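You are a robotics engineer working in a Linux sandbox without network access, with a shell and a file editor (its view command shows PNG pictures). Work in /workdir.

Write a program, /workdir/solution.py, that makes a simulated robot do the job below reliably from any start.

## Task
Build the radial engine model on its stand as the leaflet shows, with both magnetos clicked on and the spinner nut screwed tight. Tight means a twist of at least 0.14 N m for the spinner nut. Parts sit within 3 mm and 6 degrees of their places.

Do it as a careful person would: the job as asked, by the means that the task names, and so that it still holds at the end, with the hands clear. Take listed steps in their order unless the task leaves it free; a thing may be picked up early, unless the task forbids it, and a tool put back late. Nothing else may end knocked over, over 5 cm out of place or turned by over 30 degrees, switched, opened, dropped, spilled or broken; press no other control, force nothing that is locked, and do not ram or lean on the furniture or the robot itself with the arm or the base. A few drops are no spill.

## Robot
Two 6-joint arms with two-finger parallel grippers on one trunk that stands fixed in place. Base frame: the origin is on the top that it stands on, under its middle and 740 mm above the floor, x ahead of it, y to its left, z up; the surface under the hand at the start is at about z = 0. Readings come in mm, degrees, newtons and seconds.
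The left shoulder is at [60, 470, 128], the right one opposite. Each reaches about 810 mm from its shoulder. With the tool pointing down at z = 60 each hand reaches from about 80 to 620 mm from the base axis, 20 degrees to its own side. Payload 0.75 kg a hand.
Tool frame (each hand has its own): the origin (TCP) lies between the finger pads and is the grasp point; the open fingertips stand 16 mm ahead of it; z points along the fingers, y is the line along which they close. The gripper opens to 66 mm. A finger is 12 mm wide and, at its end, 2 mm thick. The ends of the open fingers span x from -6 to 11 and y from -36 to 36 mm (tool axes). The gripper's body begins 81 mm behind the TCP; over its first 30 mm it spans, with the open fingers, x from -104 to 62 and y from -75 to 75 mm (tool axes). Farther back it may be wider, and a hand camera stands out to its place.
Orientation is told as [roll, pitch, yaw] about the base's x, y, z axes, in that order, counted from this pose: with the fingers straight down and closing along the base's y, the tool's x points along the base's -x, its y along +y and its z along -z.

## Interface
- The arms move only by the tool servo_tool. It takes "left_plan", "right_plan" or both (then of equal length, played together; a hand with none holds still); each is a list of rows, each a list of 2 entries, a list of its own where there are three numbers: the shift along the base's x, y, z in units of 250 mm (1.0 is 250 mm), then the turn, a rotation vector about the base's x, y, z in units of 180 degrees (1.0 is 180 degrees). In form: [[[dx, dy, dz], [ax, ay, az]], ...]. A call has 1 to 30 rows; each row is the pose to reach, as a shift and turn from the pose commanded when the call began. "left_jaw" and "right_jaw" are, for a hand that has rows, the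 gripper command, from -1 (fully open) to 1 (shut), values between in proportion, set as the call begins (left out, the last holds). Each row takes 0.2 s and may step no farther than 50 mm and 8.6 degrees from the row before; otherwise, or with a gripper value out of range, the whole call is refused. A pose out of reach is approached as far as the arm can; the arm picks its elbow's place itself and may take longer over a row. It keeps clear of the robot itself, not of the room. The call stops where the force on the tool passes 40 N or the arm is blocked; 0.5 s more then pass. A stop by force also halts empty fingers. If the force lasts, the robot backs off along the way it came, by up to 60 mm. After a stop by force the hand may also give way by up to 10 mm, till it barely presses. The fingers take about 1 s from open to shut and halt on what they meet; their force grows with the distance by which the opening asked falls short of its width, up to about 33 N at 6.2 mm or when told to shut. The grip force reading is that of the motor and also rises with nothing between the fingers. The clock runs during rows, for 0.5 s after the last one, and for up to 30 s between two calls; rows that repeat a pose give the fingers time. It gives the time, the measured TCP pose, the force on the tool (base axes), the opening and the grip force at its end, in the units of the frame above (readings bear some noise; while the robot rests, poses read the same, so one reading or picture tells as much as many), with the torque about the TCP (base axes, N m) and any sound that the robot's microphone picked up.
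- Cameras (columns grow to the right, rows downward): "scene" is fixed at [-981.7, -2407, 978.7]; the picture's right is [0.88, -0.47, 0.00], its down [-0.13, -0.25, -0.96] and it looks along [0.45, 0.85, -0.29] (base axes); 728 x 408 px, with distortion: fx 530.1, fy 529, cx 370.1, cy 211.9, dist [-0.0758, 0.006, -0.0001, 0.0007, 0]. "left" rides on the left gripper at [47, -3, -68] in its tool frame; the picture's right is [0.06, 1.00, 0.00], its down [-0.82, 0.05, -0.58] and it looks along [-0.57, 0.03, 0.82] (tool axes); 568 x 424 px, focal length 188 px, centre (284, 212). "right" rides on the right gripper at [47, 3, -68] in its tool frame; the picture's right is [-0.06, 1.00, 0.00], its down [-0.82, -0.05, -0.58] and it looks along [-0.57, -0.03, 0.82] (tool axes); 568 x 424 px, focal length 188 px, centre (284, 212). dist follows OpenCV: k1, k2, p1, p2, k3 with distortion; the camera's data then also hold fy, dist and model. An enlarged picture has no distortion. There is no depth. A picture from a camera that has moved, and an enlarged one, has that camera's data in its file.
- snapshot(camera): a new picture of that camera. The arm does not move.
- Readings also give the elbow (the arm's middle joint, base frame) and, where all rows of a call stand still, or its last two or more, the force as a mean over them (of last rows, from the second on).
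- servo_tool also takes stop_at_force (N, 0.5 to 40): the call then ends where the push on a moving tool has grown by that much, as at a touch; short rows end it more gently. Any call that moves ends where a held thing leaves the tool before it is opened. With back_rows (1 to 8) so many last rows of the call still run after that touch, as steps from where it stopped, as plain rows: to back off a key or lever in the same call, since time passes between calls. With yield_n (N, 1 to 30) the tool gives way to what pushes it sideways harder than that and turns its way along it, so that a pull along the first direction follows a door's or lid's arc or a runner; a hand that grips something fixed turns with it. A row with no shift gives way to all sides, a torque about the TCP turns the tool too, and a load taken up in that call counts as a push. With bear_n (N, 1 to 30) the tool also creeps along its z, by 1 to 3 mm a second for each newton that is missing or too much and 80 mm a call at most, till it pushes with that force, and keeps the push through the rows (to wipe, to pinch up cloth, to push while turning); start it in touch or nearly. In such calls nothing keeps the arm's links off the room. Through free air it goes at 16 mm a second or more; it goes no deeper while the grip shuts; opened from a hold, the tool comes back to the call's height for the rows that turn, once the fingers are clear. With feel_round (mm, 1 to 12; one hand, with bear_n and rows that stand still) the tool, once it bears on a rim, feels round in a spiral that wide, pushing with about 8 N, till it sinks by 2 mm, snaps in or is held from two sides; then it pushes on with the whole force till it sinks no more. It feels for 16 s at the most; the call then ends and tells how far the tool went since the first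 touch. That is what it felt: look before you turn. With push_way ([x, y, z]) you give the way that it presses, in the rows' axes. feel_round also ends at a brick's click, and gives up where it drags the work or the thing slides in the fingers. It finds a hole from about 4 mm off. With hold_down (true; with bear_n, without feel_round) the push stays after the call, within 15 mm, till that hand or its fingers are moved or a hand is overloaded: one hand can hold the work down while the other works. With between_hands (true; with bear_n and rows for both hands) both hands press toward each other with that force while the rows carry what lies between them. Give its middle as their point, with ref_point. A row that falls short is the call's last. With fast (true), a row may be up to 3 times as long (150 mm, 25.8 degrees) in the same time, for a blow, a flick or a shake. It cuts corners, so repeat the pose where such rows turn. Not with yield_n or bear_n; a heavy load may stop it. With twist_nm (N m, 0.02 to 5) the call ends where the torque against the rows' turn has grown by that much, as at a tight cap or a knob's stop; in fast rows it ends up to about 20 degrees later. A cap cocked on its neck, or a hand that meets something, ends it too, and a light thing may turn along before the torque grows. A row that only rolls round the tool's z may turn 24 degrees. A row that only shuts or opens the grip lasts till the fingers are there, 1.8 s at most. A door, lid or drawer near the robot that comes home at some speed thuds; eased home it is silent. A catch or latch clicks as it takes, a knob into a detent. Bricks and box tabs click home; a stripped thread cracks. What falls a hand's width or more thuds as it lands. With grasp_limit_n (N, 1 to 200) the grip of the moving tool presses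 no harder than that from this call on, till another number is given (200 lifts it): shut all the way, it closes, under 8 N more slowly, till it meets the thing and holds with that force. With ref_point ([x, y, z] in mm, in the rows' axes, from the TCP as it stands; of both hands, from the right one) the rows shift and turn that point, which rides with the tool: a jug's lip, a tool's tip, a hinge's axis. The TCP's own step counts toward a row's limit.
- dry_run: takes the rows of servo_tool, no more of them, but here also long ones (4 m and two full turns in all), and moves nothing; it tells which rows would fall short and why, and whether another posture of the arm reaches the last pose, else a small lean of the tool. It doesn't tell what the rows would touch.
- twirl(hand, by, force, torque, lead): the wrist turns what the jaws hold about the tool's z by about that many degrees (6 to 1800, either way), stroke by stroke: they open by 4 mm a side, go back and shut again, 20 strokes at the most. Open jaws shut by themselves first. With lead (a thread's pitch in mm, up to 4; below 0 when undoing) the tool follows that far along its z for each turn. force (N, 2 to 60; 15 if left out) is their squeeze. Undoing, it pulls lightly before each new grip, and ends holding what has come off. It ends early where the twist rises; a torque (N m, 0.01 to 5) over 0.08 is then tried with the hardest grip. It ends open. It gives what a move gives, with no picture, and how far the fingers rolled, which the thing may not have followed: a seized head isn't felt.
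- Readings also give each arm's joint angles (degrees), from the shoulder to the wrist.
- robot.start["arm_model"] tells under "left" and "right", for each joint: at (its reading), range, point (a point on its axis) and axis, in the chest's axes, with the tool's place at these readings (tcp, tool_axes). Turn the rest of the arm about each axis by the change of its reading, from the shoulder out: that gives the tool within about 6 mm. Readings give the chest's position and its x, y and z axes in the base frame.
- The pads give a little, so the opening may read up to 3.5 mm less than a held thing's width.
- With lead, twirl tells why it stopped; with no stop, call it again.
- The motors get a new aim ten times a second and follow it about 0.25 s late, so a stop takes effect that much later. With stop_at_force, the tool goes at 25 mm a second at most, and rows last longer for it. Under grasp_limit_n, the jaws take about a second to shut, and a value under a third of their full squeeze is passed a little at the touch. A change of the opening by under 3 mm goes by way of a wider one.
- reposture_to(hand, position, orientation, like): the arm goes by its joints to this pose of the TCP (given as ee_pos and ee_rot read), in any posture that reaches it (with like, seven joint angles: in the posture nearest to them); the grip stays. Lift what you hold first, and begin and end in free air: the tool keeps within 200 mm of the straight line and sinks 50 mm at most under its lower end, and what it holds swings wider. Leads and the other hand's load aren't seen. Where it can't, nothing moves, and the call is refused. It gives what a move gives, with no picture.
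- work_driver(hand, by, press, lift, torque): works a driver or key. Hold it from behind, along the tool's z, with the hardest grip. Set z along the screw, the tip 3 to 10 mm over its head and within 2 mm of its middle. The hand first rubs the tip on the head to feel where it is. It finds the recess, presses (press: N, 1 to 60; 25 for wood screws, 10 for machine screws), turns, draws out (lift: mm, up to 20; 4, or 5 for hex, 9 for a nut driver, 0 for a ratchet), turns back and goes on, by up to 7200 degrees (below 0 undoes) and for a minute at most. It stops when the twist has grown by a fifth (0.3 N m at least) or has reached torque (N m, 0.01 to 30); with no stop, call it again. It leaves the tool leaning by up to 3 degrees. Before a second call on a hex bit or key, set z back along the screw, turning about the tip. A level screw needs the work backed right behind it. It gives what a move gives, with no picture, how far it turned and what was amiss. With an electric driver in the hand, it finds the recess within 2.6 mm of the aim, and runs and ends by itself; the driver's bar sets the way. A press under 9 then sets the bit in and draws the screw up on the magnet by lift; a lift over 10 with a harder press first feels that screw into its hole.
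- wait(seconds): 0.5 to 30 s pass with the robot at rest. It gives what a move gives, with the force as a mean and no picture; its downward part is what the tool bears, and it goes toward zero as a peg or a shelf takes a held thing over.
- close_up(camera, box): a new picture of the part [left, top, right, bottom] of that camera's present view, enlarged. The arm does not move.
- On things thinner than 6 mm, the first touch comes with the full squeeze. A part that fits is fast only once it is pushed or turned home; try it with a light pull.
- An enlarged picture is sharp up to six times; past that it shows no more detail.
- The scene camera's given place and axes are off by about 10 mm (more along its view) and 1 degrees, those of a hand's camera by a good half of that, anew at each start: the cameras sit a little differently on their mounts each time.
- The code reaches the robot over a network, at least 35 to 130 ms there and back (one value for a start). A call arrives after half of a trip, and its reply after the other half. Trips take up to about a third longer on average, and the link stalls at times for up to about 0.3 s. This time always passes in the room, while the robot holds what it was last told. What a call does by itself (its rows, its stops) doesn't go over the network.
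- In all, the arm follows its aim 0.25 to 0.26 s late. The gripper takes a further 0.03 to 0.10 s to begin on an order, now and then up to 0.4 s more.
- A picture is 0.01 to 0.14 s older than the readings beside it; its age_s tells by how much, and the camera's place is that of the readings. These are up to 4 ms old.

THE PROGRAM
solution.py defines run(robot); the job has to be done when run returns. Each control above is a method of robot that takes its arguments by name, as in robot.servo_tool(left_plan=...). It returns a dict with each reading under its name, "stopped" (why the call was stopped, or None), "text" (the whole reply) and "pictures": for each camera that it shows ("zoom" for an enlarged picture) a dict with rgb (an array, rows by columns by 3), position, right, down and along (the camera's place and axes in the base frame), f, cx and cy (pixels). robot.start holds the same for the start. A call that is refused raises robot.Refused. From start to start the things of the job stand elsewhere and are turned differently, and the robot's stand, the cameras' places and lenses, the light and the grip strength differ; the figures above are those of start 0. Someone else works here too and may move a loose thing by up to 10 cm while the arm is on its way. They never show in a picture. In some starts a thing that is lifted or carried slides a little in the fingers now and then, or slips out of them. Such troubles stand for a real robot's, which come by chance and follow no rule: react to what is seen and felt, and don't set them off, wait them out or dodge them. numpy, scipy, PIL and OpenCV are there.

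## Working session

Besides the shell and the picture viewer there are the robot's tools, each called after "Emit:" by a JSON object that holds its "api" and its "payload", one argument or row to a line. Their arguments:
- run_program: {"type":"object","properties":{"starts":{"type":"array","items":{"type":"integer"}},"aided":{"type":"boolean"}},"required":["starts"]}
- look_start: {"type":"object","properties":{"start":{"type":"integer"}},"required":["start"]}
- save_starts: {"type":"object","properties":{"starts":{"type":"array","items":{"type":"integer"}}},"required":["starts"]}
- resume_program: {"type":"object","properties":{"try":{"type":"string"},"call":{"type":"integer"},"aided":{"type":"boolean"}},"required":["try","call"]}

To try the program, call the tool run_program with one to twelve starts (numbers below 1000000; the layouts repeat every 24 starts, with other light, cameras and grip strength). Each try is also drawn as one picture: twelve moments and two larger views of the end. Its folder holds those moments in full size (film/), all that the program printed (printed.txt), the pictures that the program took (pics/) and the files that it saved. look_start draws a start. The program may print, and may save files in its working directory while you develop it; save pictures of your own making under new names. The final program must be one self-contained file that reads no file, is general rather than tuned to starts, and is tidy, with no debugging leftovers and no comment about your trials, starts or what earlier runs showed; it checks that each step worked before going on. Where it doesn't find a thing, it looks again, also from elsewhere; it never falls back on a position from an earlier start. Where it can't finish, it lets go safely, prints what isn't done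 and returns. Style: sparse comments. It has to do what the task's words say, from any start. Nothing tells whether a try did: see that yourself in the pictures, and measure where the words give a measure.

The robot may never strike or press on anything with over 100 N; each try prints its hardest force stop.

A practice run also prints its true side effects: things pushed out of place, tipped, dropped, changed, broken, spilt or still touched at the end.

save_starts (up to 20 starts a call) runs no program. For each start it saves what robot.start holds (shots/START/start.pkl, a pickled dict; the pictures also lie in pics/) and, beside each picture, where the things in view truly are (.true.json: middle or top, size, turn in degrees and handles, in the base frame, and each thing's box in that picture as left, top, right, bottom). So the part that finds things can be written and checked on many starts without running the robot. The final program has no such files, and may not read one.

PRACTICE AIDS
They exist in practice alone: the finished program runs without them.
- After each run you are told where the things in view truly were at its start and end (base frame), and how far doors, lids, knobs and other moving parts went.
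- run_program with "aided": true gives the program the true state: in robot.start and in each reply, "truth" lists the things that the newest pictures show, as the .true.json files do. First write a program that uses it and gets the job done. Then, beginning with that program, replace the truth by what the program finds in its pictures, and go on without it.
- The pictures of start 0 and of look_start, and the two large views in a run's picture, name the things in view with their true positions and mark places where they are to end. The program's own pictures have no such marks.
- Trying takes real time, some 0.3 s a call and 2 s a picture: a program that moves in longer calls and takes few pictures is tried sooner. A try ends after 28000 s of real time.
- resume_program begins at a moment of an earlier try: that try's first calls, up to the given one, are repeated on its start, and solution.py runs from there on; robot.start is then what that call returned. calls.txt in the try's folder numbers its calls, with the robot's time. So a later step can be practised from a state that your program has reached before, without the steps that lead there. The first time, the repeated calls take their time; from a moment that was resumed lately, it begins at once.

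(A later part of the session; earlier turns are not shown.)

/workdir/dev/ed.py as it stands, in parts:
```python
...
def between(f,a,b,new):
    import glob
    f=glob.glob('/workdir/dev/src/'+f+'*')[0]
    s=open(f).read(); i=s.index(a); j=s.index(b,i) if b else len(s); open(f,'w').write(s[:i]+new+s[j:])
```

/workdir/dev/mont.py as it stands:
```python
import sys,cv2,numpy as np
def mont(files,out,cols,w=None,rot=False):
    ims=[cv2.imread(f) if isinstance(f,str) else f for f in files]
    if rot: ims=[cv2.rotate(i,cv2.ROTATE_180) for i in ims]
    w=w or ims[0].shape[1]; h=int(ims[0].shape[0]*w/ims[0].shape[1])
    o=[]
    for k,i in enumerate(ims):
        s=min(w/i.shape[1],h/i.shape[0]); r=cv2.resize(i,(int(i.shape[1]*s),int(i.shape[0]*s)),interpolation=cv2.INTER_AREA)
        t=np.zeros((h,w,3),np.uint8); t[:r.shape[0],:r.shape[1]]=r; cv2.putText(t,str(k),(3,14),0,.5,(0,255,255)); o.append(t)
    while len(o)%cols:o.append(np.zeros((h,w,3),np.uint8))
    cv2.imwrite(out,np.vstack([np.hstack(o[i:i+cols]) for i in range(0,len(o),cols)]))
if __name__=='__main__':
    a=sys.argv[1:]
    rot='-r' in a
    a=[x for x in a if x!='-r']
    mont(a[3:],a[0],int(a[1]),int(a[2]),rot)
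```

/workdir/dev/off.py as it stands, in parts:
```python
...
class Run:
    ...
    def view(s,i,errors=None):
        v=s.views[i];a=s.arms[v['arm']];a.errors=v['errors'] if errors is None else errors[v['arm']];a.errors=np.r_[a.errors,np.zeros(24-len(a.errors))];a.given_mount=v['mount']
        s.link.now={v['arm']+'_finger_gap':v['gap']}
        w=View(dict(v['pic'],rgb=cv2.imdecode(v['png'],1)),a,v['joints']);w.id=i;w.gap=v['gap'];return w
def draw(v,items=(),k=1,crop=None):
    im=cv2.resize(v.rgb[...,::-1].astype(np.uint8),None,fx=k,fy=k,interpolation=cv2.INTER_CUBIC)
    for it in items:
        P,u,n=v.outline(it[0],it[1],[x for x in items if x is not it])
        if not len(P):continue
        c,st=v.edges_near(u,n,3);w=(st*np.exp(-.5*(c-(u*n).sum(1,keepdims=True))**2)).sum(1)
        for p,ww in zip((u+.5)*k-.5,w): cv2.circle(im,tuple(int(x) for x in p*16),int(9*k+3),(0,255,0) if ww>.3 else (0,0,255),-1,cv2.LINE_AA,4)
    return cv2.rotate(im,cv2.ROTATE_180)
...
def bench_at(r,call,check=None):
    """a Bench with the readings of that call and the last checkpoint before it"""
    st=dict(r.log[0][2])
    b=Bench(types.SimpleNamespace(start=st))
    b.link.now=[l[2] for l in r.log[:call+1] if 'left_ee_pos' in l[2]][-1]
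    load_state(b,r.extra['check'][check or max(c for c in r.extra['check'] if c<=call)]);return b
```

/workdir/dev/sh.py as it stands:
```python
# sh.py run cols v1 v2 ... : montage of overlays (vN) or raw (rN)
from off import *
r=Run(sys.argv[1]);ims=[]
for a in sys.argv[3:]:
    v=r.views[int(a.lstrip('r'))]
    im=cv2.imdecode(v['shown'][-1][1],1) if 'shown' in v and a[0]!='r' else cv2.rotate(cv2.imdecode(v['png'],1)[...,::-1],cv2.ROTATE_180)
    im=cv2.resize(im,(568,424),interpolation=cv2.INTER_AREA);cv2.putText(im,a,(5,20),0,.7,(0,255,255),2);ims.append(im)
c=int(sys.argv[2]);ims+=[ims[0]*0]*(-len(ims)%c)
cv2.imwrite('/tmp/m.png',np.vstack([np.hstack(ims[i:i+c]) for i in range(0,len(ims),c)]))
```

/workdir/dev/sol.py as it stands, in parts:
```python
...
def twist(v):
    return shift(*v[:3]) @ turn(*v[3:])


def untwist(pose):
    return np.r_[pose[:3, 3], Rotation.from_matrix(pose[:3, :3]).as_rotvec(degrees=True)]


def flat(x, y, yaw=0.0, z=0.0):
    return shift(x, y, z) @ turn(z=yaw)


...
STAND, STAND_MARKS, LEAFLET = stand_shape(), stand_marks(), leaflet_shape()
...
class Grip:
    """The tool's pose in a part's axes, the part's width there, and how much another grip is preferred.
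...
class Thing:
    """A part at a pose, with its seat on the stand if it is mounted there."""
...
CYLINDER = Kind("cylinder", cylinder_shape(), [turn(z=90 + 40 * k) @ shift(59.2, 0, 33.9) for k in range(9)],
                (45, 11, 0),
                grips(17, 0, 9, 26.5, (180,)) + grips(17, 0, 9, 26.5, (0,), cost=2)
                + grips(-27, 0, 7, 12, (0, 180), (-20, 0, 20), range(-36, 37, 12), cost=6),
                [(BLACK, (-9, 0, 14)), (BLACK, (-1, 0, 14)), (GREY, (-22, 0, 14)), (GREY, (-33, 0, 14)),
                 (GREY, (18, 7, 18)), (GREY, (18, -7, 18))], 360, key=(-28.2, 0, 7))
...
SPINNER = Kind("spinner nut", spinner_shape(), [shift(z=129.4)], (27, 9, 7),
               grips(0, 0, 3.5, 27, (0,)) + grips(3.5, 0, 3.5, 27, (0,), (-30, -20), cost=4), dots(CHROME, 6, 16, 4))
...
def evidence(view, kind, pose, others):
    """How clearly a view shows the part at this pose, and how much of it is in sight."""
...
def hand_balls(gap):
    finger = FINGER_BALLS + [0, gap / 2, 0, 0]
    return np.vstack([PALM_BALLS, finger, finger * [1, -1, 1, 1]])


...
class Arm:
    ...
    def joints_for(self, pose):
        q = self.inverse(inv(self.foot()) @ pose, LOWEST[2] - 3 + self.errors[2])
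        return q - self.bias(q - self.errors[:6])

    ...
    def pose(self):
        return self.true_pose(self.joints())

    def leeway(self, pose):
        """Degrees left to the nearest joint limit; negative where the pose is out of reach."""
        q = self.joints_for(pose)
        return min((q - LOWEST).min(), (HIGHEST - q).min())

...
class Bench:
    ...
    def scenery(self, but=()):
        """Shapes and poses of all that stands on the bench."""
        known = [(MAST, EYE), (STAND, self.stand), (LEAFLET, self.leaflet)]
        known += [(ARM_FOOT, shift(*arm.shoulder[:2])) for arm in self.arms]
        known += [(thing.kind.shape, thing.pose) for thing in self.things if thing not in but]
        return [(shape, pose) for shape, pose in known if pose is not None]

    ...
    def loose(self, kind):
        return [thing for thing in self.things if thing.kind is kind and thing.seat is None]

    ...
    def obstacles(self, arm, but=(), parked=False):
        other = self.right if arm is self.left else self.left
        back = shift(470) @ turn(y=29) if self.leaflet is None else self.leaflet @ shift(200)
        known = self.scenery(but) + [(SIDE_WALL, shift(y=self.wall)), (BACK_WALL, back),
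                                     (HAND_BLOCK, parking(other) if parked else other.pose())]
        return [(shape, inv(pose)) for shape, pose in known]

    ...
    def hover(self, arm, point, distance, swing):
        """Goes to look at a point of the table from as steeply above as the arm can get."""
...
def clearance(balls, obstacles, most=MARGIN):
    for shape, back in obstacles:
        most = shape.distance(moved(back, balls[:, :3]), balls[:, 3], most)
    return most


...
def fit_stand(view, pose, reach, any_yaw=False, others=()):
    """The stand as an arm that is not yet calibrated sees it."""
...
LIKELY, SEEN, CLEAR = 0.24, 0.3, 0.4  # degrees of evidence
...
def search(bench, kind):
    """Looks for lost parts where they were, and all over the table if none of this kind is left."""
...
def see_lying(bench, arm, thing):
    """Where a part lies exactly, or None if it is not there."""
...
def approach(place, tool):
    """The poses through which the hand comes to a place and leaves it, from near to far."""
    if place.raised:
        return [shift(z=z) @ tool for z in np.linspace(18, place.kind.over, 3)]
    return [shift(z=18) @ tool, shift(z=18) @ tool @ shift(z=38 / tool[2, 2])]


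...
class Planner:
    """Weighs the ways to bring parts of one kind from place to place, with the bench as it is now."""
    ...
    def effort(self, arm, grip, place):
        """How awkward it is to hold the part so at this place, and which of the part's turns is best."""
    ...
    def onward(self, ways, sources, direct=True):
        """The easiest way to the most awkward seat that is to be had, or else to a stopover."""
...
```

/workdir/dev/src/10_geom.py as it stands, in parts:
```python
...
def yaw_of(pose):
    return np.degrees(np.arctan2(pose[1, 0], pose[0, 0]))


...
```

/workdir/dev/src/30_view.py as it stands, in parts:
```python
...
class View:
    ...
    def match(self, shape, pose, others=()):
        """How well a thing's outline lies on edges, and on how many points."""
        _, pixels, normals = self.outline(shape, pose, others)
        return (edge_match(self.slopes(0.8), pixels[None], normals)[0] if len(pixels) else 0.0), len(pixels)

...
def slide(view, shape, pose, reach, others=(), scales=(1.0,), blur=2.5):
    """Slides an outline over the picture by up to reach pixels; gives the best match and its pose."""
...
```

```bash
cd /workdir/dev; sed -n '217,246p;326,346p' ../runs/029_start50/notes.txt | grep -v settle | cut -c1-200; cat > /tmp/a.py <<'E'
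from off import *
r=Run('029_start50')
b=bench_at(r,384)
arm=b.left
P=Planner(b,CYLINDER,arm.held)
print(P.seats[0].pose)
g=Grip(inv(arm.hold),arm.grip.width)
for gg in (g,arm.grip):
  place=P.seats[0]
  tool=place.pose@gg.tool
  poses=[tool,*approach(place,tool)]
  print([arm.leeway(p) for p in poses], arm.joints_for(tool))
  balls=np.vstack([arm.balls(arm.joints_for(p),hand_balls(gg.width+7)) for p in poses])
  print([round(clearance(balls,[o],8),1) for o in b.obstacles(arm,[place,arm.held],True)])
  print(P.effort(arm,gg,place), untwist(inv(arm.grip.tool)@gg.tool))
b=bench_at(r,373)
P=Planner(b,CYLINDER,b.loose(CYLINDER)[0])
p=P.onward(P.ways,b.loose(CYLINDER));print(p, p.target.pose, p.source.pose, p.grip.tool, arm.grip.tool)
E
PYTHONPATH=.:$PYTHONPATH python3 /tmp/a.py
```

```text
[c373 v104 t700] PICK cylinder 4.31 left 2.00 [130.    37.16] 
[c377 v105 t710]   lying cylinder 0.54 [-2.8   1.1  -0.99 -0.02  0.07 -0.06]
[c382 v105 t723]   grasp [ 0.81 -0.31  0.12 -0.07  0.12 -0.1 ] [ 0.6  -0.52  0.42 -0.07  0.12 -0.11] 25.90 28.6
[c384 v106 t725]   held cylinder 25.90 0.58 [ 0.05  0.01 -0.53  0.07 -2.    0.14]
[c384 v106 t725] DELIVER 0.21 [130.    37.16   0.  ]
[c386 v107 t733]   held cylinder 25.90 0.54 [ 0.02 -0.   -0.04 -0.27  0.91 -0.03]
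[c388 v107 t737]   lower -2.00 [-0.03  0.67 -0.48  0.16  0.14  0.22] [-0.1 -1.4  4.9] 25.90
[c391 v107 t742] PICK cylinder 5.98 left 4.50 [130.    37.16] 
[c394 v108 t745]   lying cylinder 0.48 [ 0.29  0.64 -1.95  0.05  0.17  0.1 ]
[c402 v108 t770]   grasp [-0.68  0.12 -0.4   0.16 -0.04 -0.01] [-0.25  0.72  0.44 -0.05  0.07 -0.52] 25.80 29.4
[c404 v109 t772]   held cylinder 25.80 0.48 [ 0.28  0.12 -0.79 -0.62 -2.67 -0.94]
[c404 v109 t772] DELIVER 0.21 [130.    37.16   0.  ]
[c406 v110 t776]   held cylinder 25.80 0.51 [ 0.05 -0.01 -0.25  0.18  0.1  -0.01]
[c408 v110 t780]   lower -2.00 [-0.15 -0.45 -0.45  0.1  -0.1   0.3 ] [ 0.7 -2.7  4.6] 25.80
[c411 v110 t785] PICK cylinder 6.48 left 2.00 [130.    37.16] 
[c414 v111 t788]   lying cylinder 0.50 [-0.39 -0.38 -2.23  0.04  0.11  0.23]
[c418 v111 t798]   grasp [-0.65  0.03 -0.61 -0.05 -0.29  0.09] [-0.27  0.22  0.37  0.05 -0.18  0.09] 25.90 29.2
[c420 v112 t799]   held cylinder 25.90 0.53 [-0.06 -0.03 -1.18 -0.69 -2.35 -0.29]
[c420 v112 t799] DELIVER 0.21 [130.    37.16   0.  ]
[c559 v137 t1046] PICK cylinder 20.98 left 4.50 [130.    37.16] 
[c562 v138 t1050]   lying cylinder 0.47 [-0.05  1.18 -1.98  0.    0.13 -0.17]
[c566 v138 t1059]   grasp [ 0.19 -0.27 -1.09  0.01  0.07  0.02] [-0.73 -0.52 -0.21  0.12 -0.22 -0.1 ] 26.00 29.4
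[c568 v139 t1061]   held cylinder 26.00 0.54 [-0.05 -0.02 -1.31 -0.01 -0.82  0.27]
[c568 v139 t1061] DELIVER 2.46 [389.98  27.61  33.9 ]
[c570 v140 t1065]   stand (0.5644038, 1106) 0.75 [-0.03 -0.55 -1.46  0.08  0.03 -0.2 ]
[c573 v141 t1070]   held cylinder 26.00 0.46 [-0.01 -0.11 -0.21  1.12 -0.55  0.12]
[c574 v142 t1070]   stand (0.4506169, 563) 0.73 [ 0.19  0.05 -0.32  0.09  0.04 -0.06]
[c580 v142 t1090]   lower -3.00 [-0.25  0.43  0.61 -0.   -0.15  0.28] [  8.7 -11.3   2.5] 26.00
[c581 v143 t1090]   held cylinder 26.00 0.51 [ 0.01 -0.05 -0.02  0.28  0.45 -0.13]
[c581 v143 t1090]   down cylinder 0.91 [-0.35  0.27  0.77 -0.29  0.3   0.42]
[c585 v144 t1096]   seated cylinder 0.50 [ 1.39  0.02  1.08 -0.27 -5.87  0.58]
[c588 v145 t1100]   seated cylinder 0.46 [ 0.19 -0.04 -0.13  0.11  0.22  0.62]
[[  0.73   0.68   0.   389.98]
 [ -0.68   0.73   0.    27.61]
 [  0.     0.     1.    33.9 ]
 [  0.     0.     0.     1.  ]]
[8.447626912979565, 4.12563937730404, -0.4027451028655342, -2.95542773526261] [53.77 54.89 34.45 -3.09 91.92  7.47]
[8, 8, 8, 8, 8, 8, 8, 8, 8, 8, 8, 8, 8, 8, 8, 8, 8, 8, 8, 8, 8, 8, 8, 8, 8]
(inf, 0) [ 0.18 -0.    1.1  -0.14  2.12 -0.25]
[14.087522130408118, 10.650898328615504, 7.410134347264012, 3.2785978817718764] [53.85 51.83 40.09 -3.32 87.24  7.3 ]
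[8, 8, 8, 8, 8, 8, 8, 8, 8, 8, 8, 8, 8, 8, 8, 8, 8, 8, 8, 8, 8, 8, 8, 8, 8]
(1.2804350713430057, 0) [0. 0. 0. 0. 0. 0.]
Plan(cost=4.314153579721941, arm=<sol.Arm object at 0x7f15967b6c40>, grip=<sol.Grip object at 0x7f15962b6dd0>, source=<sol.Thing object at 0x7f159312cd10>, taken=0, target=<sol.Thing object at 0x7f159312e750>, given=0) [[  0.73   0.68   0.   389.98]
 [ -0.68   0.73   0.    27.61]
 [  0.     0.     1.    33.9 ]
 [  0.     0.     0.     1.  ]] [[ -0.71  -0.71   0.   130.  ]
 [  0.71  -0.71   0.    37.16]
 [  0.     0.     1.     0.  ]
 [  0.     0.     0.     1.  ]] [[-1.   0.   0.  21. ]
 [ 0.   1.   0.   0. ]
 [-0.   0.  -1.  24.6]
 [ 0.   0.   0.   1. ]] [[-1.   0.   0.  21. ]
 [ 0.   1.   0.   0. ]
 [-0.   0.  -1.  24.6]
 [ 0.   0.   0.   1. ]]
```

```bash
cd /workdir/dev; python3 sh.py 029_start68 3 r6 r7 r15 r23 r31 r32; cat > /tmp/a.py <<'E'
from off import *
r=Run('029_start68')
for c in range(235,240):
    n,a,rep=r.log[c]
    if 'left_ee_pos' in rep: print(c,n,rep['right_ee_pos'],rep['right_ee_rot'],rep['right_force'],rep['stopped'],[l for l in rep['text'].split('\n') if not re.match('(left|right|chest|time)[_ :]',l)])
E
PYTHONPATH=.:$PYTHONPATH python3 /tmp/a.py; sed -n '81,82p' ../runs/029_start68/notes.txt; grep -n -A22 'def slide' src/30_view.py
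```

```text
236 servo_tool [135.0, 100.4, 55.7] [0.9, 1.0, -139.4] [-0.1, -2.3, 1.1] None []
237 servo_tool [134.2, 98.9, 39.6] [0.9, 0.6, -139.2] [1.6, 2.6, 0.9] None []
238 servo_tool [133.6, 101.3, 31.2] [0.2, 1.1, -139.3] [-0.2, -2.0, 1.2] None []
239 servo_tool [136.7, 100.9, 81.8] [0.6, 0.9, -139.5] [-1.9, -8.7, -2.4] None []
[c236 v72 t411]    settle [  0.06   0.64 -11.59] 0.38 [ 0.07 -0.2  -1.83 -0.38  2.03  0.11]
[c237 v72 t415]    settle [1.69 0.01 4.52] 0.34 [ 0.04 -0.12  1.09 -0.11 -0.67 -0.08]
157:def slide(view, shape, pose, reach, others=(), scales=(1.0,), blur=2.5):
158-    """Slides an outline over the picture by up to reach pixels; gives the best match and its pose."""
159-    points, pixels, normals = view.outline(shape, pose, others)
160-    if len(points) < 8:
161-        return -1.0, pose
162-    every = len(points) // 200 + 1
163-    middle = moved(pose, points).mean(0)
164-    anchor = view.pixels(middle)
165-    steps = np.mgrid[-reach:reach + 1:blur, -reach:reach + 1:blur].reshape(2, -1).T
166-    slopes = view.slopes(blur)
167-    scores = np.array([edge_match(slopes, anchor + scale * (pixels[::every] - anchor) + steps[:, None],
168-                                  normals[::every]) for scale in scales])
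169-    i, k = np.unravel_index(scores.argmax(), scores.shape)
170-    there = view.eye + view.rays(anchor + steps[k]) * moved(view.back, middle)[2] / scales[i]
171-    return scores[i, k], shift(*(there - middle)) @ pose
172-
```

View /tmp/m.png

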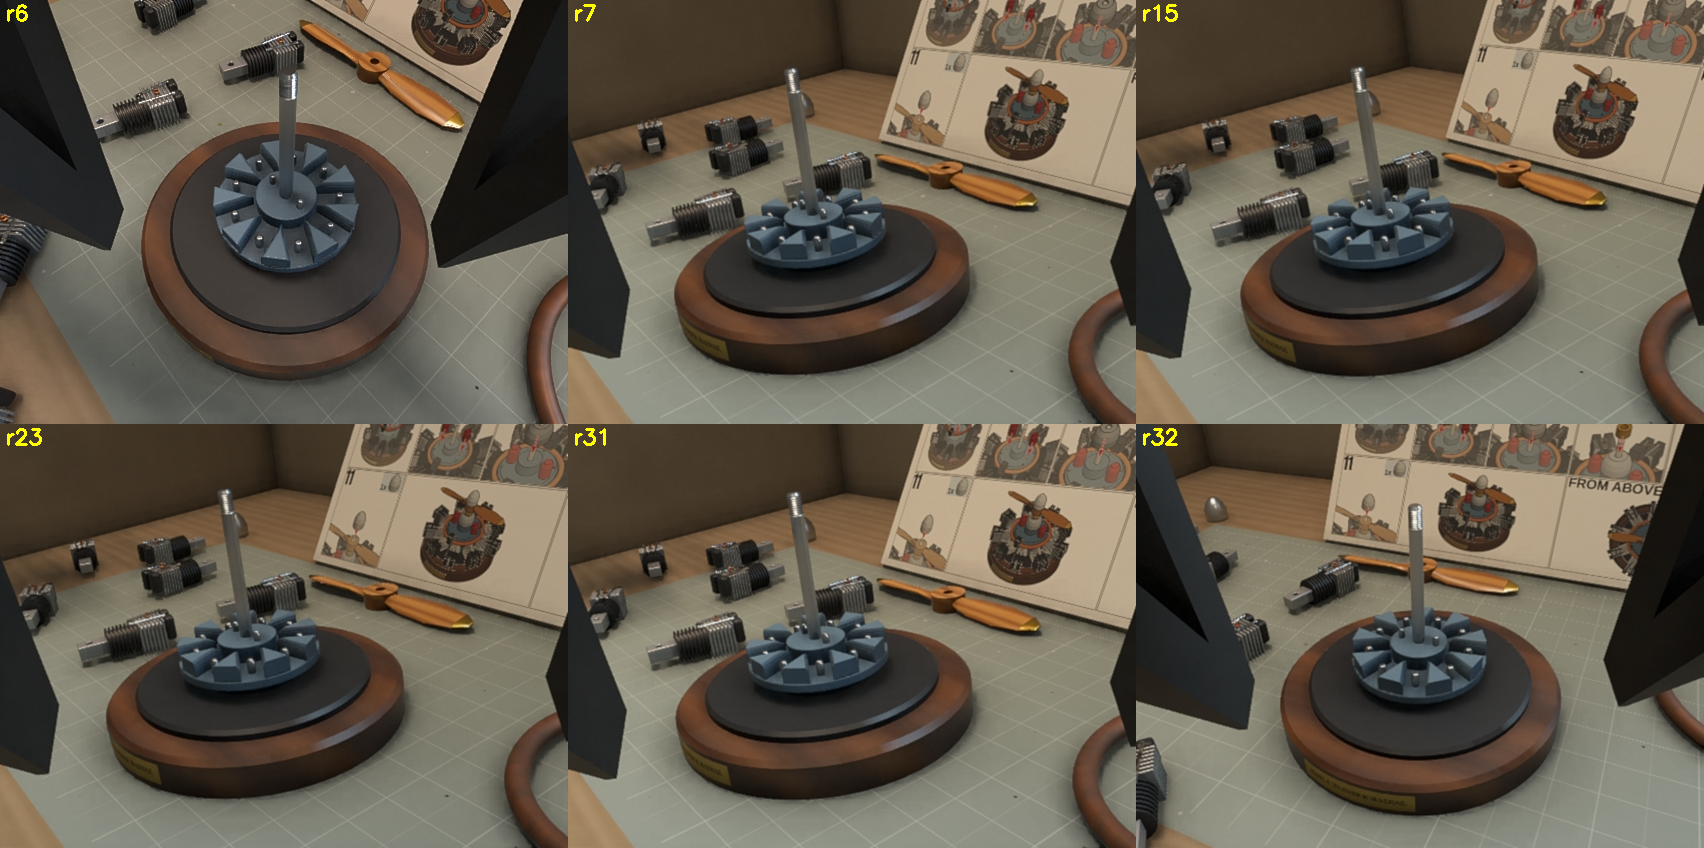

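```bash
cd /workdir/dev; sed -n 1,156p src/30_view.py; cat > /tmp/a.py <<'E'
from off import *
r=Run('029_start68')
S=flat(329.27,80.29,-89.88)
ims=[]
for i in (7,15,23,31):
    v=r.view(i)
    f=fit_stand(v,S,50)
    sc,p=slide(v,STAND,S,50,(),(0.9,.95,1,1.05,1.1),3)
    print(i,sc,f.quality,f.count,untwist(inv(S)@p),untwist(inv(S)@f.pose))
    ims.append(draw(v,[(STAND,f.pose)]))
    f=fit_stand(v,S,50,True);print('   any',f.quality,untwist(inv(S)@f.pose))
cv2.imwrite('/tmp/m.png',mont(ims,2))
print(r.views[40]['arm'],r.views[46]['arm'],r.views[46]['errors'])
E
PYTHONPATH=.:$PYTHONPATH python3 /tmp/a.py
```

```text
# ---------------------------------------------------------------- seeing

class View:
    """A hand camera's picture with its pose and the fingers that stand in it."""

    def __init__(self, picture, arm, joints):
        self.rgb = picture["rgb"]  #dbg
        self.image = cv2.GaussianBlur(np.asarray(picture["rgb"], np.uint16) * 256, (0, 0), 0.8)
        self.size = np.array(self.image.shape[1::-1])
        self.ground = cv2.medianBlur((self.image[::8, ::8].mean(2) / 256).astype(np.uint8), 17)
        self.known_slopes = {}
        self.focal = picture["f"]
        self.centre = np.array([picture["cx"], picture["cy"]]) - 0.5
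        self.arm, self.joints = arm, joints
        self.fingers = finger_shape(arm.gap)
        self.place()

    def place(self):
        self.tool = self.arm.true_pose(self.joints)
        self.pose = self.tool @ self.arm.mount()
        self.back = inv(self.pose)
        self.eye = self.pose[:3, 3]

    def pixels(self, points):
        local = moved(self.back, points)
        return self.focal * local[..., :2] / np.maximum(local[..., 2:], 1e-3) + self.centre

    def rays(self, pixels):
        across = (np.asarray(pixels, float) - self.centre) / self.focal
        return np.concatenate([across, np.ones_like(across[..., :1])], -1) @ self.pose[:3, :3].T

    def tones(self, pixels):
        return sample(self.image, pixels) / 256

    def shows(self, points, others=(), border=3):
        pixels = self.pixels(points)
        seen = ((pixels > border) & (pixels < self.size - 1 - border)).all(1)
        for shape, pose in [(self.fingers, self.tool), *others]:
            back = inv(pose)
            seen[seen] = ~shape.hides(moved(back, points[seen]), moved(back, self.eye), 0.4)
        return seen

    def outline(self, shape, pose, others=()):
        """The visible edge points of a thing, their pixels and their normals in the picture."""
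        eye = moved(inv(pose), self.eye)
        points, tangents = shape.outline(eye)
        if others is None:
            pixels = self.pixels(moved(pose, points))
            seen = ((pixels > 3) & (pixels < self.size - 4)).all(1)
        else:
            seen = self.shows(moved(pose, points), others)
            seen[seen] = ~shape.hides(points[seen], eye)
        self.seen = seen  #dbg
        points, tangents = points[seen], tangents[seen]
        pixels = self.pixels(moved(pose, points))
        along = unit(self.pixels(moved(pose, points + 0.05 * tangents)) - pixels)
        return points, pixels, along[:, ::-1] * [1, -1]

    def edges_near(self, pixels, normals, reach):
        """The five likeliest edges across each point: their places along the normal, and strengths."""
        steps = np.arange(-int(reach) - 3, int(reach) + 4)
        across = pixels[:, None] + steps[:, None] * normals[:, None]
        along = (normals[:, ::-1] * [-1, 1])[:, None]
        profile = sum(self.tones(across + k * along) for k in range(-2, 3)) / 5
        slope = norm(profile[:, 2:] - profile[:, :-2], axis=2) / 2
        a, b, c = slope[:, :-2], slope[:, 1:-1], slope[:, 2:]
        peaks = np.where((b >= a) & (b > c), 8 * b / np.sqrt(profile[:, 2:-2].mean(2) + 4), 0)
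        places = steps[2:-2] + np.clip(0.5 * (a - c) / np.minimum(a - 2 * b + c, -1e-6), -0.5, 0.5)
        best = np.argsort(-peaks * np.exp(-0.5 * (places / reach) ** 2), 1)[:, :5]
        peaks, places = np.take_along_axis(peaks, best, 1), np.take_along_axis(places, best, 1)
        strengths = peaks ** 2 / (peaks ** 2 + 16) * np.sqrt(peaks / 10)
        return places + (pixels * normals).sum(1, keepdims=True), strengths

    def slopes(self, blur):
        """The edges at each pixel, packed into bytes: cosine and sine of twice their angle, and their strength."""
        if blur not in self.known_slopes:
            xx = xy = yy = 0
            for colour in cv2.split(self.image):
                tones = np.sqrt(cv2.GaussianBlur(colour.astype(np.float32) / 256, (0, 0), blur) + 4)
                gx, gy = (cv2.Sobel(tones, -1, *way, scale=2 * np.hypot(blur, 1.2)) for way in ((1, 0), (0, 1)))
                xx, xy, yy = xx + gx * gx, xy + gx * gy, yy + gy * gy
            self.known_slopes[blur] = np.dstack([(128.5 + 127 * part / (xx + yy + 25)).astype(np.uint8)
                                                 for part in (xx - yy, 2 * xy, xx + yy)])
        return self.known_slopes[blur]

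    def match(self, shape, pose, others=()):
        """How well a thing's outline lies on edges, and on how many points."""
        _, pixels, normals = self.outline(shape, pose, others)
        return (edge_match(self.slopes(0.8), pixels[None], normals)[0] if len(pixels) else 0.0), len(pixels)

    def painted(self, colour, points):
        """How well the picture shows this colour at the points, from 0 to 1."""
        pixels = self.pixels(points)[:, None]
        red, green, blue = np.log(self.tones(pixels)[:, 0] + 8).T
        ground = np.log(sample(self.ground, pixels / 8)[:, 0] + 8)
        hues = np.c_[red - blue, (red + blue) / 2 - green, (red + green + blue) / 3 - ground]
        low, high = np.transpose(colour)
        return np.exp(-0.5 * (((hues - np.clip(hues, low, high)) / [0.06, 0.02, 0.12]) ** 2).sum(1))


def sample(image, pixels):
    pixels = np.ascontiguousarray(np.clip(pixels, -9, 9999), np.float32)
    return np.concatenate([cv2.remap(image, pixels[k:k + 30000], None, cv2.INTER_LINEAR, None, cv2.BORDER_REPLICATE)
                           for k in range(0, len(pixels), 30000)], dtype=np.float32)


def edge_match(slopes, pixels, normals):
    """How well edges in the picture run along each row of outline pixels, 1 at best."""
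    cosine, sine, strength = np.moveaxis((sample(slopes, pixels) - 128) / 127, -1, 0)
    nx, ny = normals.astype(np.float32).T
    agreement = (cosine * (nx * nx - ny * ny) + 2 * sine * nx * ny) / (strength + 1e-3)
    return (1.25 * (np.clip(agreement, 0, 1) ** 3 - 0.2) * strength).mean(-1)


class Fit:
    """Draws a thing's outline onto the edges in the views.

    slack is how far the pose may plausibly be off, as shifts and turns in the axes of about.
    widths are the distances in pixels over which an edge attracts, from coarse to fine.
    """

    def __init__(self, views, shape, pose, slack, widths, others=(), about=None, expected=None):
        expected = pose if expected is None else expected
        about = shift(*expected[:3, 3]) if about is None else about
        prior = np.diag(1 / np.square(np.array(slack, float)))
        back = inv(about)
        for width in widths:
            found = []
            for view in views:
                points, pixels, normals = view.outline(shape, pose, others)
                if len(points):
                    found.append((view, points, normals, *view.edges_near(pixels, normals, 2.5 * width + 1)))
            for _ in range(5):
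                stiffness, pull, weights = np.zeros((6, 6)), np.zeros(6), [np.zeros(1)]
                for view, points, normals, places, strengths in found:
                    world = moved(pose, points)
                    gaps = places - (view.pixels(world) * normals).sum(1, keepdims=True)
                    votes = strengths * np.exp(-0.5 * (gaps / width) ** 2)
                    total = votes.sum(1)
                    local = moved(view.back, world)
                    depth = -(normals * local[:, :2]).sum(1) / local[:, 2]
                    rate = view.focal / local[:, 2:] * np.c_[normals, depth] @ (view.back @ about)[:3, :3]
                    rates = np.c_[rate, np.radians(np.cross(moved(back, world), rate))]
                    weights.append(total / (total + 0.3))
                    weighted = rates.T * weights[-1] / width ** 2
                    stiffness += weighted @ rates
                    pull += weighted @ ((votes * gaps).sum(1) / (total + 1e-9))
                pull += prior @ untwist(back @ expected @ inv(pose) @ about)
                pose = about @ twist(np.linalg.solve(stiffness + prior, pull)) @ back @ pose
        weights = np.concatenate(weights)
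        self.pose, self.stiffness = pose, stiffness
        self.count = len(weights) - 1
        self.quality = weights.sum() / max(self.count, 12)


7 0.28116894 0.7273912165983394 491 [-10.44 -16.67   2.79   0.     0.    -0.  ] [ -9.51 -15.42   2.83   4.52  -2.41   6.6 ]
   any 0.7282757803785451 [ -9.53 -15.42   2.82   4.53  -2.4    6.62]
15 0.29874685 0.7303065588925701 491 [-10.32 -16.5    2.84   0.     0.    -0.  ] [ -9.77 -15.04   3.13   4.59  -2.37   6.59]
   any 0.7305965165527781 [ -9.77 -15.04   3.13   4.59  -2.37   6.6 ]
23 0.29023284 0.7271835817741291 491 [-28.77 -12.    -9.45   0.     0.    -0.  ] [ -9.08 -14.7    3.09   4.58  -2.43   6.57]
   any 0.7274118308417667 [ -9.09 -14.7    3.09   4.58  -2.43   6.59]
31 0.29090154 0.7210111608119837 490 [-10.32 -16.63   2.76   0.     0.    -0.  ] [ -9.51 -14.97   3.22   4.59  -2.41   6.63]
   any 0.7226936518154564 [ -9.51 -14.97   3.21   4.58  -2.42   6.64]Traceback (most recent call last):
  File "/tmp/a.py", line 12, in <module>
    cv2.imwrite('/tmp/m.png',mont(ims,2))
                             ~~~~^^^^^^^
TypeError: mont() missing 1 required positional argument: 'cols'
```

```bash
cd /workdir/dev; for s in 51 52; do echo == $s; grep -n -B5 -A7 'not in the fingers' ../runs/029_start$s/notes.txt | grep -v settle | cut -c1-190; done; for s in 42 59; do echo == $s; grep -n -B2 -A4 'ring is not where' ../runs/029_start$s/notes.txt | grep -v settle | cut -c1-190; done
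```

```text
== 51
180-[c330 v91 t611]   lying cylinder 0.53 [-0.58 -0.06  0.4  -0.03 -0.04  0.08]
183-[c334 v91 t622]   grasp [ 0.26  0.41 -0.22 -0.02  0.02 -0.5 ] [ 0.8   0.28  0.39 -0.12  0.12 -0.22] 11.50 25.3
184-[c335 v91 t624]   > servo_tool stopped in row 7 (left hand): the held thing left the tool; the commanded pose is now the measured one stopped in row 7 (left hand): the held thing left th
185:[c335 v91 t624] TROUBLE the cylinder is not in the fingers
186-[c345 v93 t633] cylinder [(0.51, array([138., 352.]))]
187-[c345 v93 t633] PICK cylinder 7.88 left 7.23 [137.58 352.48] relay
188-[c348 v93 t642]   > dry_run None every row is in reach
189-[c349 v93 t642]   > dry_run None every row is in reach
190-[c350 v93 t642]   > dry_run None every row is in reach
191-[c352 v94 t645]   lying cylinder 0.52 [-0.07  0.37  0.06 -0.03 -0.01  0.02]
== 52
24-[c119 v30 t174]   grasp [ 0.63  0.12  0.25 -0.06 -0.03  0.08] [ 0.78  0.19  0.42 -0.12 -0.04  0.18] 11.10 20.4
25-[c120 v30 t176]   > servo_tool stopped in row 8 (right hand): the held thing left the tool; the commanded pose is now the measured one stopped in row 8 (right hand): the held thing left t
26:[c120 v30 t176] TROUBLE the exhaust ring is not in the fingers
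27-[c130 v32 t183] exhaust ring [(0.81, array([ 415., -223.]))]
28-[c130 v32 t183] PICK exhaust ring 4.63 right 1.23 [ 414.58 -223.06] 
29-[c132 v33 t190]   lying exhaust ring 0.68 [-1.82 -2.72  0.14  0.2  -0.04  1.74]
33-[c137 v33 t203]   grasp [ 0.85 -0.3   0.9   0.12  0.11  0.14] [ 1.04 -0.65  0.93  0.19  0.11  0.04] 11.20 19.4
== 42
211-[c350 v99 t645] PICK ignition ring 3.83 right 1.73 [ 183.16 -211.75] 
212-[c353 v100 t655]   lying ignition ring 0.01 [ 4.33 -0.62  1.06  0.07 -0.2  -2.82]
213:[c353 v100 t655] TROUBLE the ignition ring is not where it was
214-[c363 v102 t663] ignition ring [(0.38, array([ 188., -301.]))]
215-[c373 v104 t671]   closer [(0.62, array([ 187., -304.]))]
216-[c373 v104 t671] PICK ignition ring 4.47 right 1.73 [ 187.31 -304.36] 
217-[c375 v105 t674]   lying ignition ring 0.68 [-0.26 -0.66 -0.66 -0.07  0.19  0.96]
== 59
258-[c440 v120 t806] PICK ignition ring 3.75 right 1.73 [ 168.62 -213.44] 
259-[c443 v121 t815]   lying ignition ring 0.00 [-7.32 -0.15 -0.61 -0.01  0.04  1.32]
260:[c443 v121 t815] TROUBLE the ignition ring is not where it was
261-[c453 v123 t823] ignition ring [(0.66, array([ 209., -170.]))]
262-[c453 v123 t823] PICK ignition ring 3.69 right 1.73 [ 208.6  -170.34] 
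263-[c455 v124 t826]   lying ignition ring 0.78 [ 0.1   0.67 -0.86 -0.1  -0.02  0.22]
```

```bash
cd /workdir/runs; for d in 02[2-9]*; do grep -B1 ' closer' $d/notes.txt | grep -v '^--' | sed -E 's/array//g' | awk -v d=$d '{print d, $0}' | sed -E 's/\[c[0-9]+ v[0-9]+ t[0-9]+\]//' | awk '{ if (length($0)>150) print substr($0,1,30) " ... " substr($0,length($0)-100); else print }'; done | grep -v -E 'start(52|59|65)' | head -60; for d in 02[2-9]*; do echo -n "$(grep -c 'not where it was$' $d/notes.txt) "; done
```

```text
024_start1  cylinder [(0.54, ( ... 5.])), (0.5, ([319., 364.])), (0.47, ([132., 115.])), (0.35, ([568., 325.])), (0.12, ([524.,  30.]))]
024_start1    closer [(0.52, ([569., 326.]))]
024_start23  spinner nut [(0.46, ([407., 376.])), (0.38, ([ 479., -336.]))]
024_start23    closer [(0.7, ([407., 375.]))]
024_start4  spinner nut [(0.4, ([398., 398.])), (0.32, ([ 487., -385.]))]
024_start4    closer [(0.45, ([399., 398.]))]
024_start4    closer [(0.27, ([ 484., -390.]))]
025_start29  spinner nut [(0.5, ([439., 434.])), (0.4, ([ 478., -333.]))]
025_start29    closer [(0.44, ([440., 434.]))]
025_start29    closer [(0.22, ([ 476., -333.]))]
025_start37  spinner nut [(0.39, ([402., 329.])), (0.33, ([ 107., -261.]))]
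025_start37    closer [(0.73, ([403., 329.]))]
025_start43  spinner nut [(0.48, ([255., 434.])), (0.38, ([ 478., -331.]))]
025_start43    closer [(0.7, ([256., 434.]))]
026_start25  cylinder [(0.55,  ... .])), (0.48, ([349., 227.])), (0.48, ([132., 116.])), (0.34, ([568., 327.])), (0.18, ([520., 129.]))]
026_start25    closer [(0.48, ([569., 328.]))]
026_start33  ignition ring [(0.37, ([ 139., -234.]))]
026_start33    closer [(0.65, ([ 139., -234.]))]
026_start34  cylinder [(0.57,  ... ])), (0.51, ([266., 207.])), (0.5, ([365., 452.])), (0.37, ([236., 364.])), (0.15, ([ 393., -429.]))]
026_start34    closer [(0.5, ([238., 364.]))]
026_start34  spinner nut [(0.36, ([207., 492.])), (0.24, ([ 474., -333.]))]
026_start34    closer [(0.57, ([208., 491.]))]
026_start36  brass spacer [(0.39, ([  82., -187.])), (0.05, ([479., 128.]))]
026_start36    closer [(0.63, ([  82., -187.]))]
027_start14  cylinder [(0.52,  ... ])), (0.5, ([423., 342.])), (0.49, ([378., 265.])), (0.34, ([553., 308.])), (0.07, ([ 523., -141.]))]
027_start14    closer [(0.49, ([553., 307.]))]
027_start15  cylinder [(0.55,  ... 0.])), (0.49, ([189., 206.])), (0.48, ([366., 308.])), (0.34, ([606., 292.])), (0.1, ([521.,  97.]))]
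027_start15    closer [(0.59, ([608., 293.]))]
027_start16  cylinder [(0.52,  ... )), (0.44, ([361., 203.])), (0.44, ([120., 258.])), (0.34, ([609., 323.])), (0.22, ([ 407., -468.]))]
027_start16    closer [(0.54, ([609., 326.]))]
029_start42  ignition ring [(0.38, ([ 188., -301.]))]
029_start42    closer [(0.62, ([ 187., -304.]))]
029_start50  cylinder [(0.54,  ... )), (0.45, ([320., 374.])), (0.45, ([481., 253.])), (0.31, ([583., 343.])), (0.17, ([ 392., -414.]))]
029_start50    closer [(0.52, ([584., 344.]))]
029_start51  spinner nut [(0.42, ([484., 384.])), (0.3, ([ 475., -291.]))]
029_start51    closer [(0.41, ([484., 385.]))]
029_start51    closer [(0.3, ([ 473., -284.]))]
0 0 0 2 0 0 0 0 0 0 0 0 0 0 0 0 0 0 0 0 0 0 1 0 1 1 0 0 0 0 0 0 0 0 0 1 0 1 0 0 0 0 0 0 1 0 1 
```

```bash
cd /workdir/dev; cat > /tmp/a.py <<'E'
import glob,re,collections,numpy as np
D=collections.defaultdict(list)
for d in sorted(glob.glob('/workdir/runs/02[4-9]*')):
    try: L=open(d+'/notes.txt').read().split('\n')
    except: continue
    for l in L:
        m=re.search(r'lying (.*?) (-?\d\.\d\d)',l)
        if m: D[m[1]].append(float(m[2]))
for k,v in D.items(): print(k,len(v),np.sort(v)[:10],np.median(v))
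E
python3 /tmp/a.py; cat > /tmp/b.py <<'E'
from off import *
for d in sorted(glob.glob('/workdir/runs/02[5-9]*')):
    try: L=open(d+'/notes.txt').read().split('\n')
    except: continue
    for l in L:
        m=re.match(r'\[c(\d+) v(\d+).*lying spinner nut (\S+) \[(.*)\]',l)
        if m:
            r=Run(d);b=bench_at(r,int(m[1]));v=r.view(int(m[2]));t=b.loose(SPINNER)[0]
            p=t.pose@twist(np.array(m[4].split(),float))
            print(d[-11:],m[3],round(evidence(v,SPINNER,p,b.scenery([t]))[0],2),end=' | ');break
E
PYTHONPATH=.:$PYTHONPATH python3 /tmp/b.py; cat build.sh; cat hook.py | head -90
```

```text
exhaust ring 39 [0.01 0.55 0.55 0.57 0.57 0.58 0.59 0.6  0.63 0.64] 0.72
cylinder 387 [0.   0.03 0.05 0.05 0.28 0.31 0.32 0.33 0.34 0.34] 0.52
front crankcase 38 [0.52 0.54 0.57 0.58 0.58 0.58 0.58 0.59 0.6  0.61] 0.645
ignition ring 44 [0.   0.01 0.15 0.46 0.55 0.59 0.6  0.63 0.66 0.67] 0.73
magneto 76 [0.56 0.61 0.61 0.63 0.64 0.64 0.64 0.65 0.65 0.66] 0.76
gear housing 35 [0.46 0.5  0.52 0.53 0.53 0.54 0.55 0.55 0.55 0.57] 0.65
brass spacer 40 [0.51 0.51 0.52 0.53 0.55 0.59 0.6  0.6  0.6  0.61] 0.69
propeller 45 [0.6  0.65 0.66 0.66 0.66 0.67 0.69 0.7  0.7  0.72] 0.75
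spinner nut 46 [0.34 0.35 0.36 0.36 0.36 0.38 0.42 0.42 0.44 0.49] 0.575
025_start27 0.73 0.7 | 025_start29 0.61 0.64 | 025_start37 0.79 0.6 | 025_start39 0.74 0.66 | 025_start43 0.83 0.64 | 026_start22 0.52 0.62 | 026_start25 0.51 0.68 | 026_start32 0.67 0.7 | 026_start34 0.34 0.4 | 026_start36 0.42 0.46 | /026_start6 0.65 0.69 | 027_start13 0.52 0.61 | 027_start14 0.53 0.73 | 027_start15 0.69 0.75 | 027_start16 0.36 0.66 | 027_start21 0.60 0.75 | 027_start31 0.67 0.78 | 027_start33 0.64 0.65 | 027_start36 0.36 0.42 | 028_start21 0.60 0.74 | 029_start42 0.35 0.66 | 029_start48 0.54 0.66 | 029_start49 0.49 0.57 | 029_start50 0.42 0.43 | 029_start51 0.54 0.58 | 029_start53 0.57 0.73 | #!/bin/bash
# build.sh [exp.py] : dev build with logging ; build.sh final : clean build
cd /workdir/dev
if [ "$1" = final ]; then cat src/*.py | grep -v '#dbg$' > ../solution.py
else cat src/*.py $@ hook.py > ../solution.py; cp ../solution.py sol.py; fi
python3 -m py_compile ../solution.py


# ---- dev only
import pickle as _pk, time as _tm, traceback as _tb
LOG=[];VIEWS=[];NOTES=[];EXTRA={}
np.set_printoptions(precision=2,suppress=True,linewidth=200,legacy='1.25')
_t0=_tm.time()
def note(*a):
    t=next((r['time'] for n,k,r in LOG[::-1] if 'time' in r),0)
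    s='[c%d v%d t%.0f] '%(len(LOG)-1,len(VIEWS)-1,t)+' '.join('%.2f'%x if isinstance(x,(float,np.floating)) else str(x) for x in a)
    NOTES.append(s)
    if LOG: open('notes.txt','a').write(s+'\n')
    else: print(s)
class _Rec:
    def __init__(s,robot):
        s._r=robot;s.start=robot.start;s.Refused=robot.Refused
        if RESUME:
            s.start={**RESUME[0],**robot.start,'pictures':{k:dict(v,rgb=np.zeros((424,568,3))) for k,v in RESUME[0]['pictures'].items()}}
        LOG.append(('start',{},s._strip(s.start)))
    def _strip(s,r):
        o=dict(r);o['pictures']={k:{a:b for a,b in v.items() if a!='rgb'} for k,v in r.get('pictures',{}).items()};return o
    def __getattr__(s,n):
        def f(**k):
            try: r=getattr(s._r,n)(**k)
            except s.Refused as e:
                LOG.append((n,k,{'text':'refused '+str(e)}));note('REFUSED',n,e);raise
            LOG.append((n,k,s._strip(r)))
            odd=[l for l in r['text'].split('\n') if not l.startswith(('left_','right_','time','chest','left joints','right joints','hardest press','stops so far'))]
            if n not in('snapshot','close_up') and (odd or r['stopped']): note('  >',n,r['stopped'],' | '.join(odd))
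            return r
        return f
_vi=View.__init__
def _vinit(s,picture,arm,joints):
    _vi(s,picture,arm,joints)
    if LOG:
        s.id=len(VIEWS);VIEWS.append(dict(arm=arm.name,joints=joints,gap=arm.gap,errors=arm.errors.copy(),mount=arm.given_mount,call=len(LOG)-1,png=cv2.imencode('.png',picture['rgb'],[cv2.IMWRITE_PNG_COMPRESSION,1])[1],pic={k:v for k,v in picture.items() if k!='rgb'}))
View.__init__=_vinit
def show(v,shape,pose,others=()):
    if not LOG: return
    im=np.ascontiguousarray(v.rgb[...,::-1]);P,u,n=v.outline(shape,pose,others)
    if len(P):
        c,st=v.edges_near(u,n,3);w=(st*np.exp(-.5*(c-(u*n).sum(1,keepdims=True))**2)).sum(1)
        for p,ww in zip(u,w): cv2.circle(im,tuple(int(x) for x in p*16),12,(0,255,0) if ww>.3 else (0,0,255),-1,cv2.LINE_AA,4)
    VIEWS[v.id].setdefault('shown',[]).append((pose,cv2.imencode('.jpg',cv2.rotate(im,cv2.ROTATE_180))[1]))
def _state(b):
    return dict(errors=[a.errors for a in b.arms],arm=[(a.command,a.trail,a.given_mount) for a in b.arms],held=[(b.things.index(a.held),a.hold,a.grip.tool,a.grip.width) if a.held else None for a in b.arms],stand=b.stand,leaflet=b.leaflet,wall=b.wall,
        things=[(KINDS.index(t.kind),t.pose,None if t.seat is None else [s is t.seat for s in t.kind.seats].index(True)) for t in b.things])
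def checkpoint(b):
    EXTRA.setdefault('check',{})[len(LOG)-1]=_state(b)
def load_state(b,s):
    for a,e,m in zip(b.arms,s['errors'],s['arm']): a.errors=e;a.command,a.trail,a.given_mount=m
    b.stand,b.leaflet,b.wall=s['stand'],s['leaflet'],s['wall'];b.things=[]
    for k,p,i in s['things']:
        t=Thing(KINDS[k],p);t.seat=None if i is None else t.kind.seats[i];b.things.append(t)
    for a,h in zip(b.arms,s.get('held',())):
        if h: a.held,a.hold,a.grip=b.things[h[0]],h[1],Grip(*h[2:])
_prepare=prepare
def prepare(b):
    if not restore(b): _prepare(b)
def restore(b):
    if RESUME: load_state(b,RESUME[1])
    return bool(RESUME)
RESUME=None
_run=run
def run(robot):
    try: _run(_Rec(robot))
    except Exception: note(_tb.format_exc());print(_tb.format_exc()[-150:])
    finally:
        note('real s',_tm.time()-_t0,'cpu',_tm.process_time(),'rss',__import__('resource').getrusage(0).ru_maxrss>>10);_pk.dump((LOG,VIEWS,EXTRA),open('log.pkl','wb'))Traceback (most recent call last):
  File "/tmp/b.py", line 8, in <module>
    r=Run(d);b=bench_at(r,int(m[1]));v=r.view(int(m[2]));t=b.loose(SPINNER)[0]
                                                           ~~~~~~~~~~~~~~~~^^^
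IndexError: list index out of range
```

```bash
cd /workdir/dev; cp -r src bak/src_030; cat res.py ed.py; cat > /tmp/e.py <<'E'
from ed import *
between('70','            closer = [view for swing','    bench.things += [Thing(kind, pose) for _, pose in sorted','''            closer = [see_lying(bench, arm, Thing(kind, pose))
                      for swing in (-30, 30) if bench.hover(arm, pose[:3, 3], 100, swing)]
            sure += [(s, flat(*p[:2, 3], yaw_of(p))) for s, p in best_first(closer)[:1] if s > CLEAR]
''')
E
grep -n 'lambda guess\|lambda judged' src/*; cat src/10_geom.py | sed -n 1,84p
```

```text
# res.py run call : append resume state to solution.py
import sys,glob,pickle
d=sorted(glob.glob('/workdir/runs/'+sys.argv[1]+'*'))[0];log,v,ex=pickle.load(open(d+'/log.pkl','rb'));c=int(sys.argv[2])
now=[l[2] for l in log[:c+1] if 'left_ee_pos' in l[2]][-1]
open('/workdir/solution.py','a').write('RESUME=_pk.loads(%r)\n'%pickle.dumps(({**log[0][2],**now,'pictures':log[0][2]['pictures']},ex['check'][c])))
print('resume call',int(open(d+'/calls.txt').read().split('\n')[-2].split()[0])-(len(log)-1)+c)
def sub(f,a,b):
    import glob
    f=glob.glob('/workdir/dev/src/'+f+'*')[0]
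    s=open(f).read(); assert s.count(a)==1,(f,a,s.count(a)); open(f,'w').write(s.replace(a,b))
def between(f,a,b,new):
    import glob
    f=glob.glob('/workdir/dev/src/'+f+'*')[0]
    s=open(f).read(); i=s.index(a); j=s.index(b,i) if b else len(s); open(f,'w').write(s[:i]+new+s[j:])
src/35_find.py:76:                   key=lambda guess: -guess[0])
src/35_find.py:94:    for score, pose in sorted(judged, key=lambda guess: -guess[0]):
src/35_find.py:116:    return [pose for _, _, pose in sorted(found, key=lambda guess: -guess[0] * guess[1] / (guess[1] + few))]
src/35_find.py:128:    bar, _, pose = max(judge(expected), judge(expected, (2, 1.5)), key=lambda judged: judged[0])
src/70_survey.py:33:    bench.things += [Thing(kind, pose) for _, pose in sorted(sure, key=lambda guess: -guess[0])[:missing]]
"""Builds the radial engine model on its stand, in the leaflet's order.

Lengths are in mm and angles in degrees; a pose is a 4 x 4 matrix in the base frame.
"""
import collections
import contextlib
import functools
import itertools

import cv2
import numpy as np
from numpy.linalg import inv, norm
from scipy.optimize import least_squares
from scipy.sparse.csgraph import dijkstra
from scipy.spatial import ConvexHull
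from scipy.spatial.transform import Rotation

EYE = np.eye(4)
UP = np.array([0.0, 0.0, 1.0])


class Trouble(Exception):
    """A step did not work out."""


# ---------------------------------------------------------------- geometry

def shift(x=0.0, y=0.0, z=0.0):
    pose = np.eye(4)
    pose[:3, 3] = x, y, z
    return pose


def turn(x=0.0, y=0.0, z=0.0):
    pose = np.eye(4)
    pose[:3, :3] = cv2.Rodrigues(np.radians([x, y, z]))[0]
    return pose


def twist(v):
    return shift(*v[:3]) @ turn(*v[3:])


def untwist(pose):
    return np.r_[pose[:3, 3], Rotation.from_matrix(pose[:3, :3]).as_rotvec(degrees=True)]


def flat(x, y, yaw=0.0, z=0.0):
    return shift(x, y, z) @ turn(z=yaw)


def moved(pose, points):
    return np.asarray(points, float) @ pose[:3, :3].T + pose[:3, 3]


def yaw_of(pose):
    return np.degrees(np.arctan2(pose[1, 0], pose[0, 0]))


def tilt_of(pose):
    return np.degrees(np.arccos(np.clip(pose[2, 2], -1, 1)))


def wrap(angle, period=360.0):
    return (angle + period / 2) % period - period / 2


def unit(v):
    return v / np.maximum(norm(v, axis=-1, keepdims=True), 1e-9)


def radial(degrees):
    a = np.radians(degrees)
    return np.stack([np.cos(a), np.sin(a), 0 * a], -1)


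def around(n):
    return (np.arange(n) + 0.5) * 360 / n


def pointing(yaw, lean=0.0):
    """Tool orientation: fingers down, camera looking along yaw, tips leaning that way."""
    return turn(z=yaw) @ turn(y=180 - lean)
```

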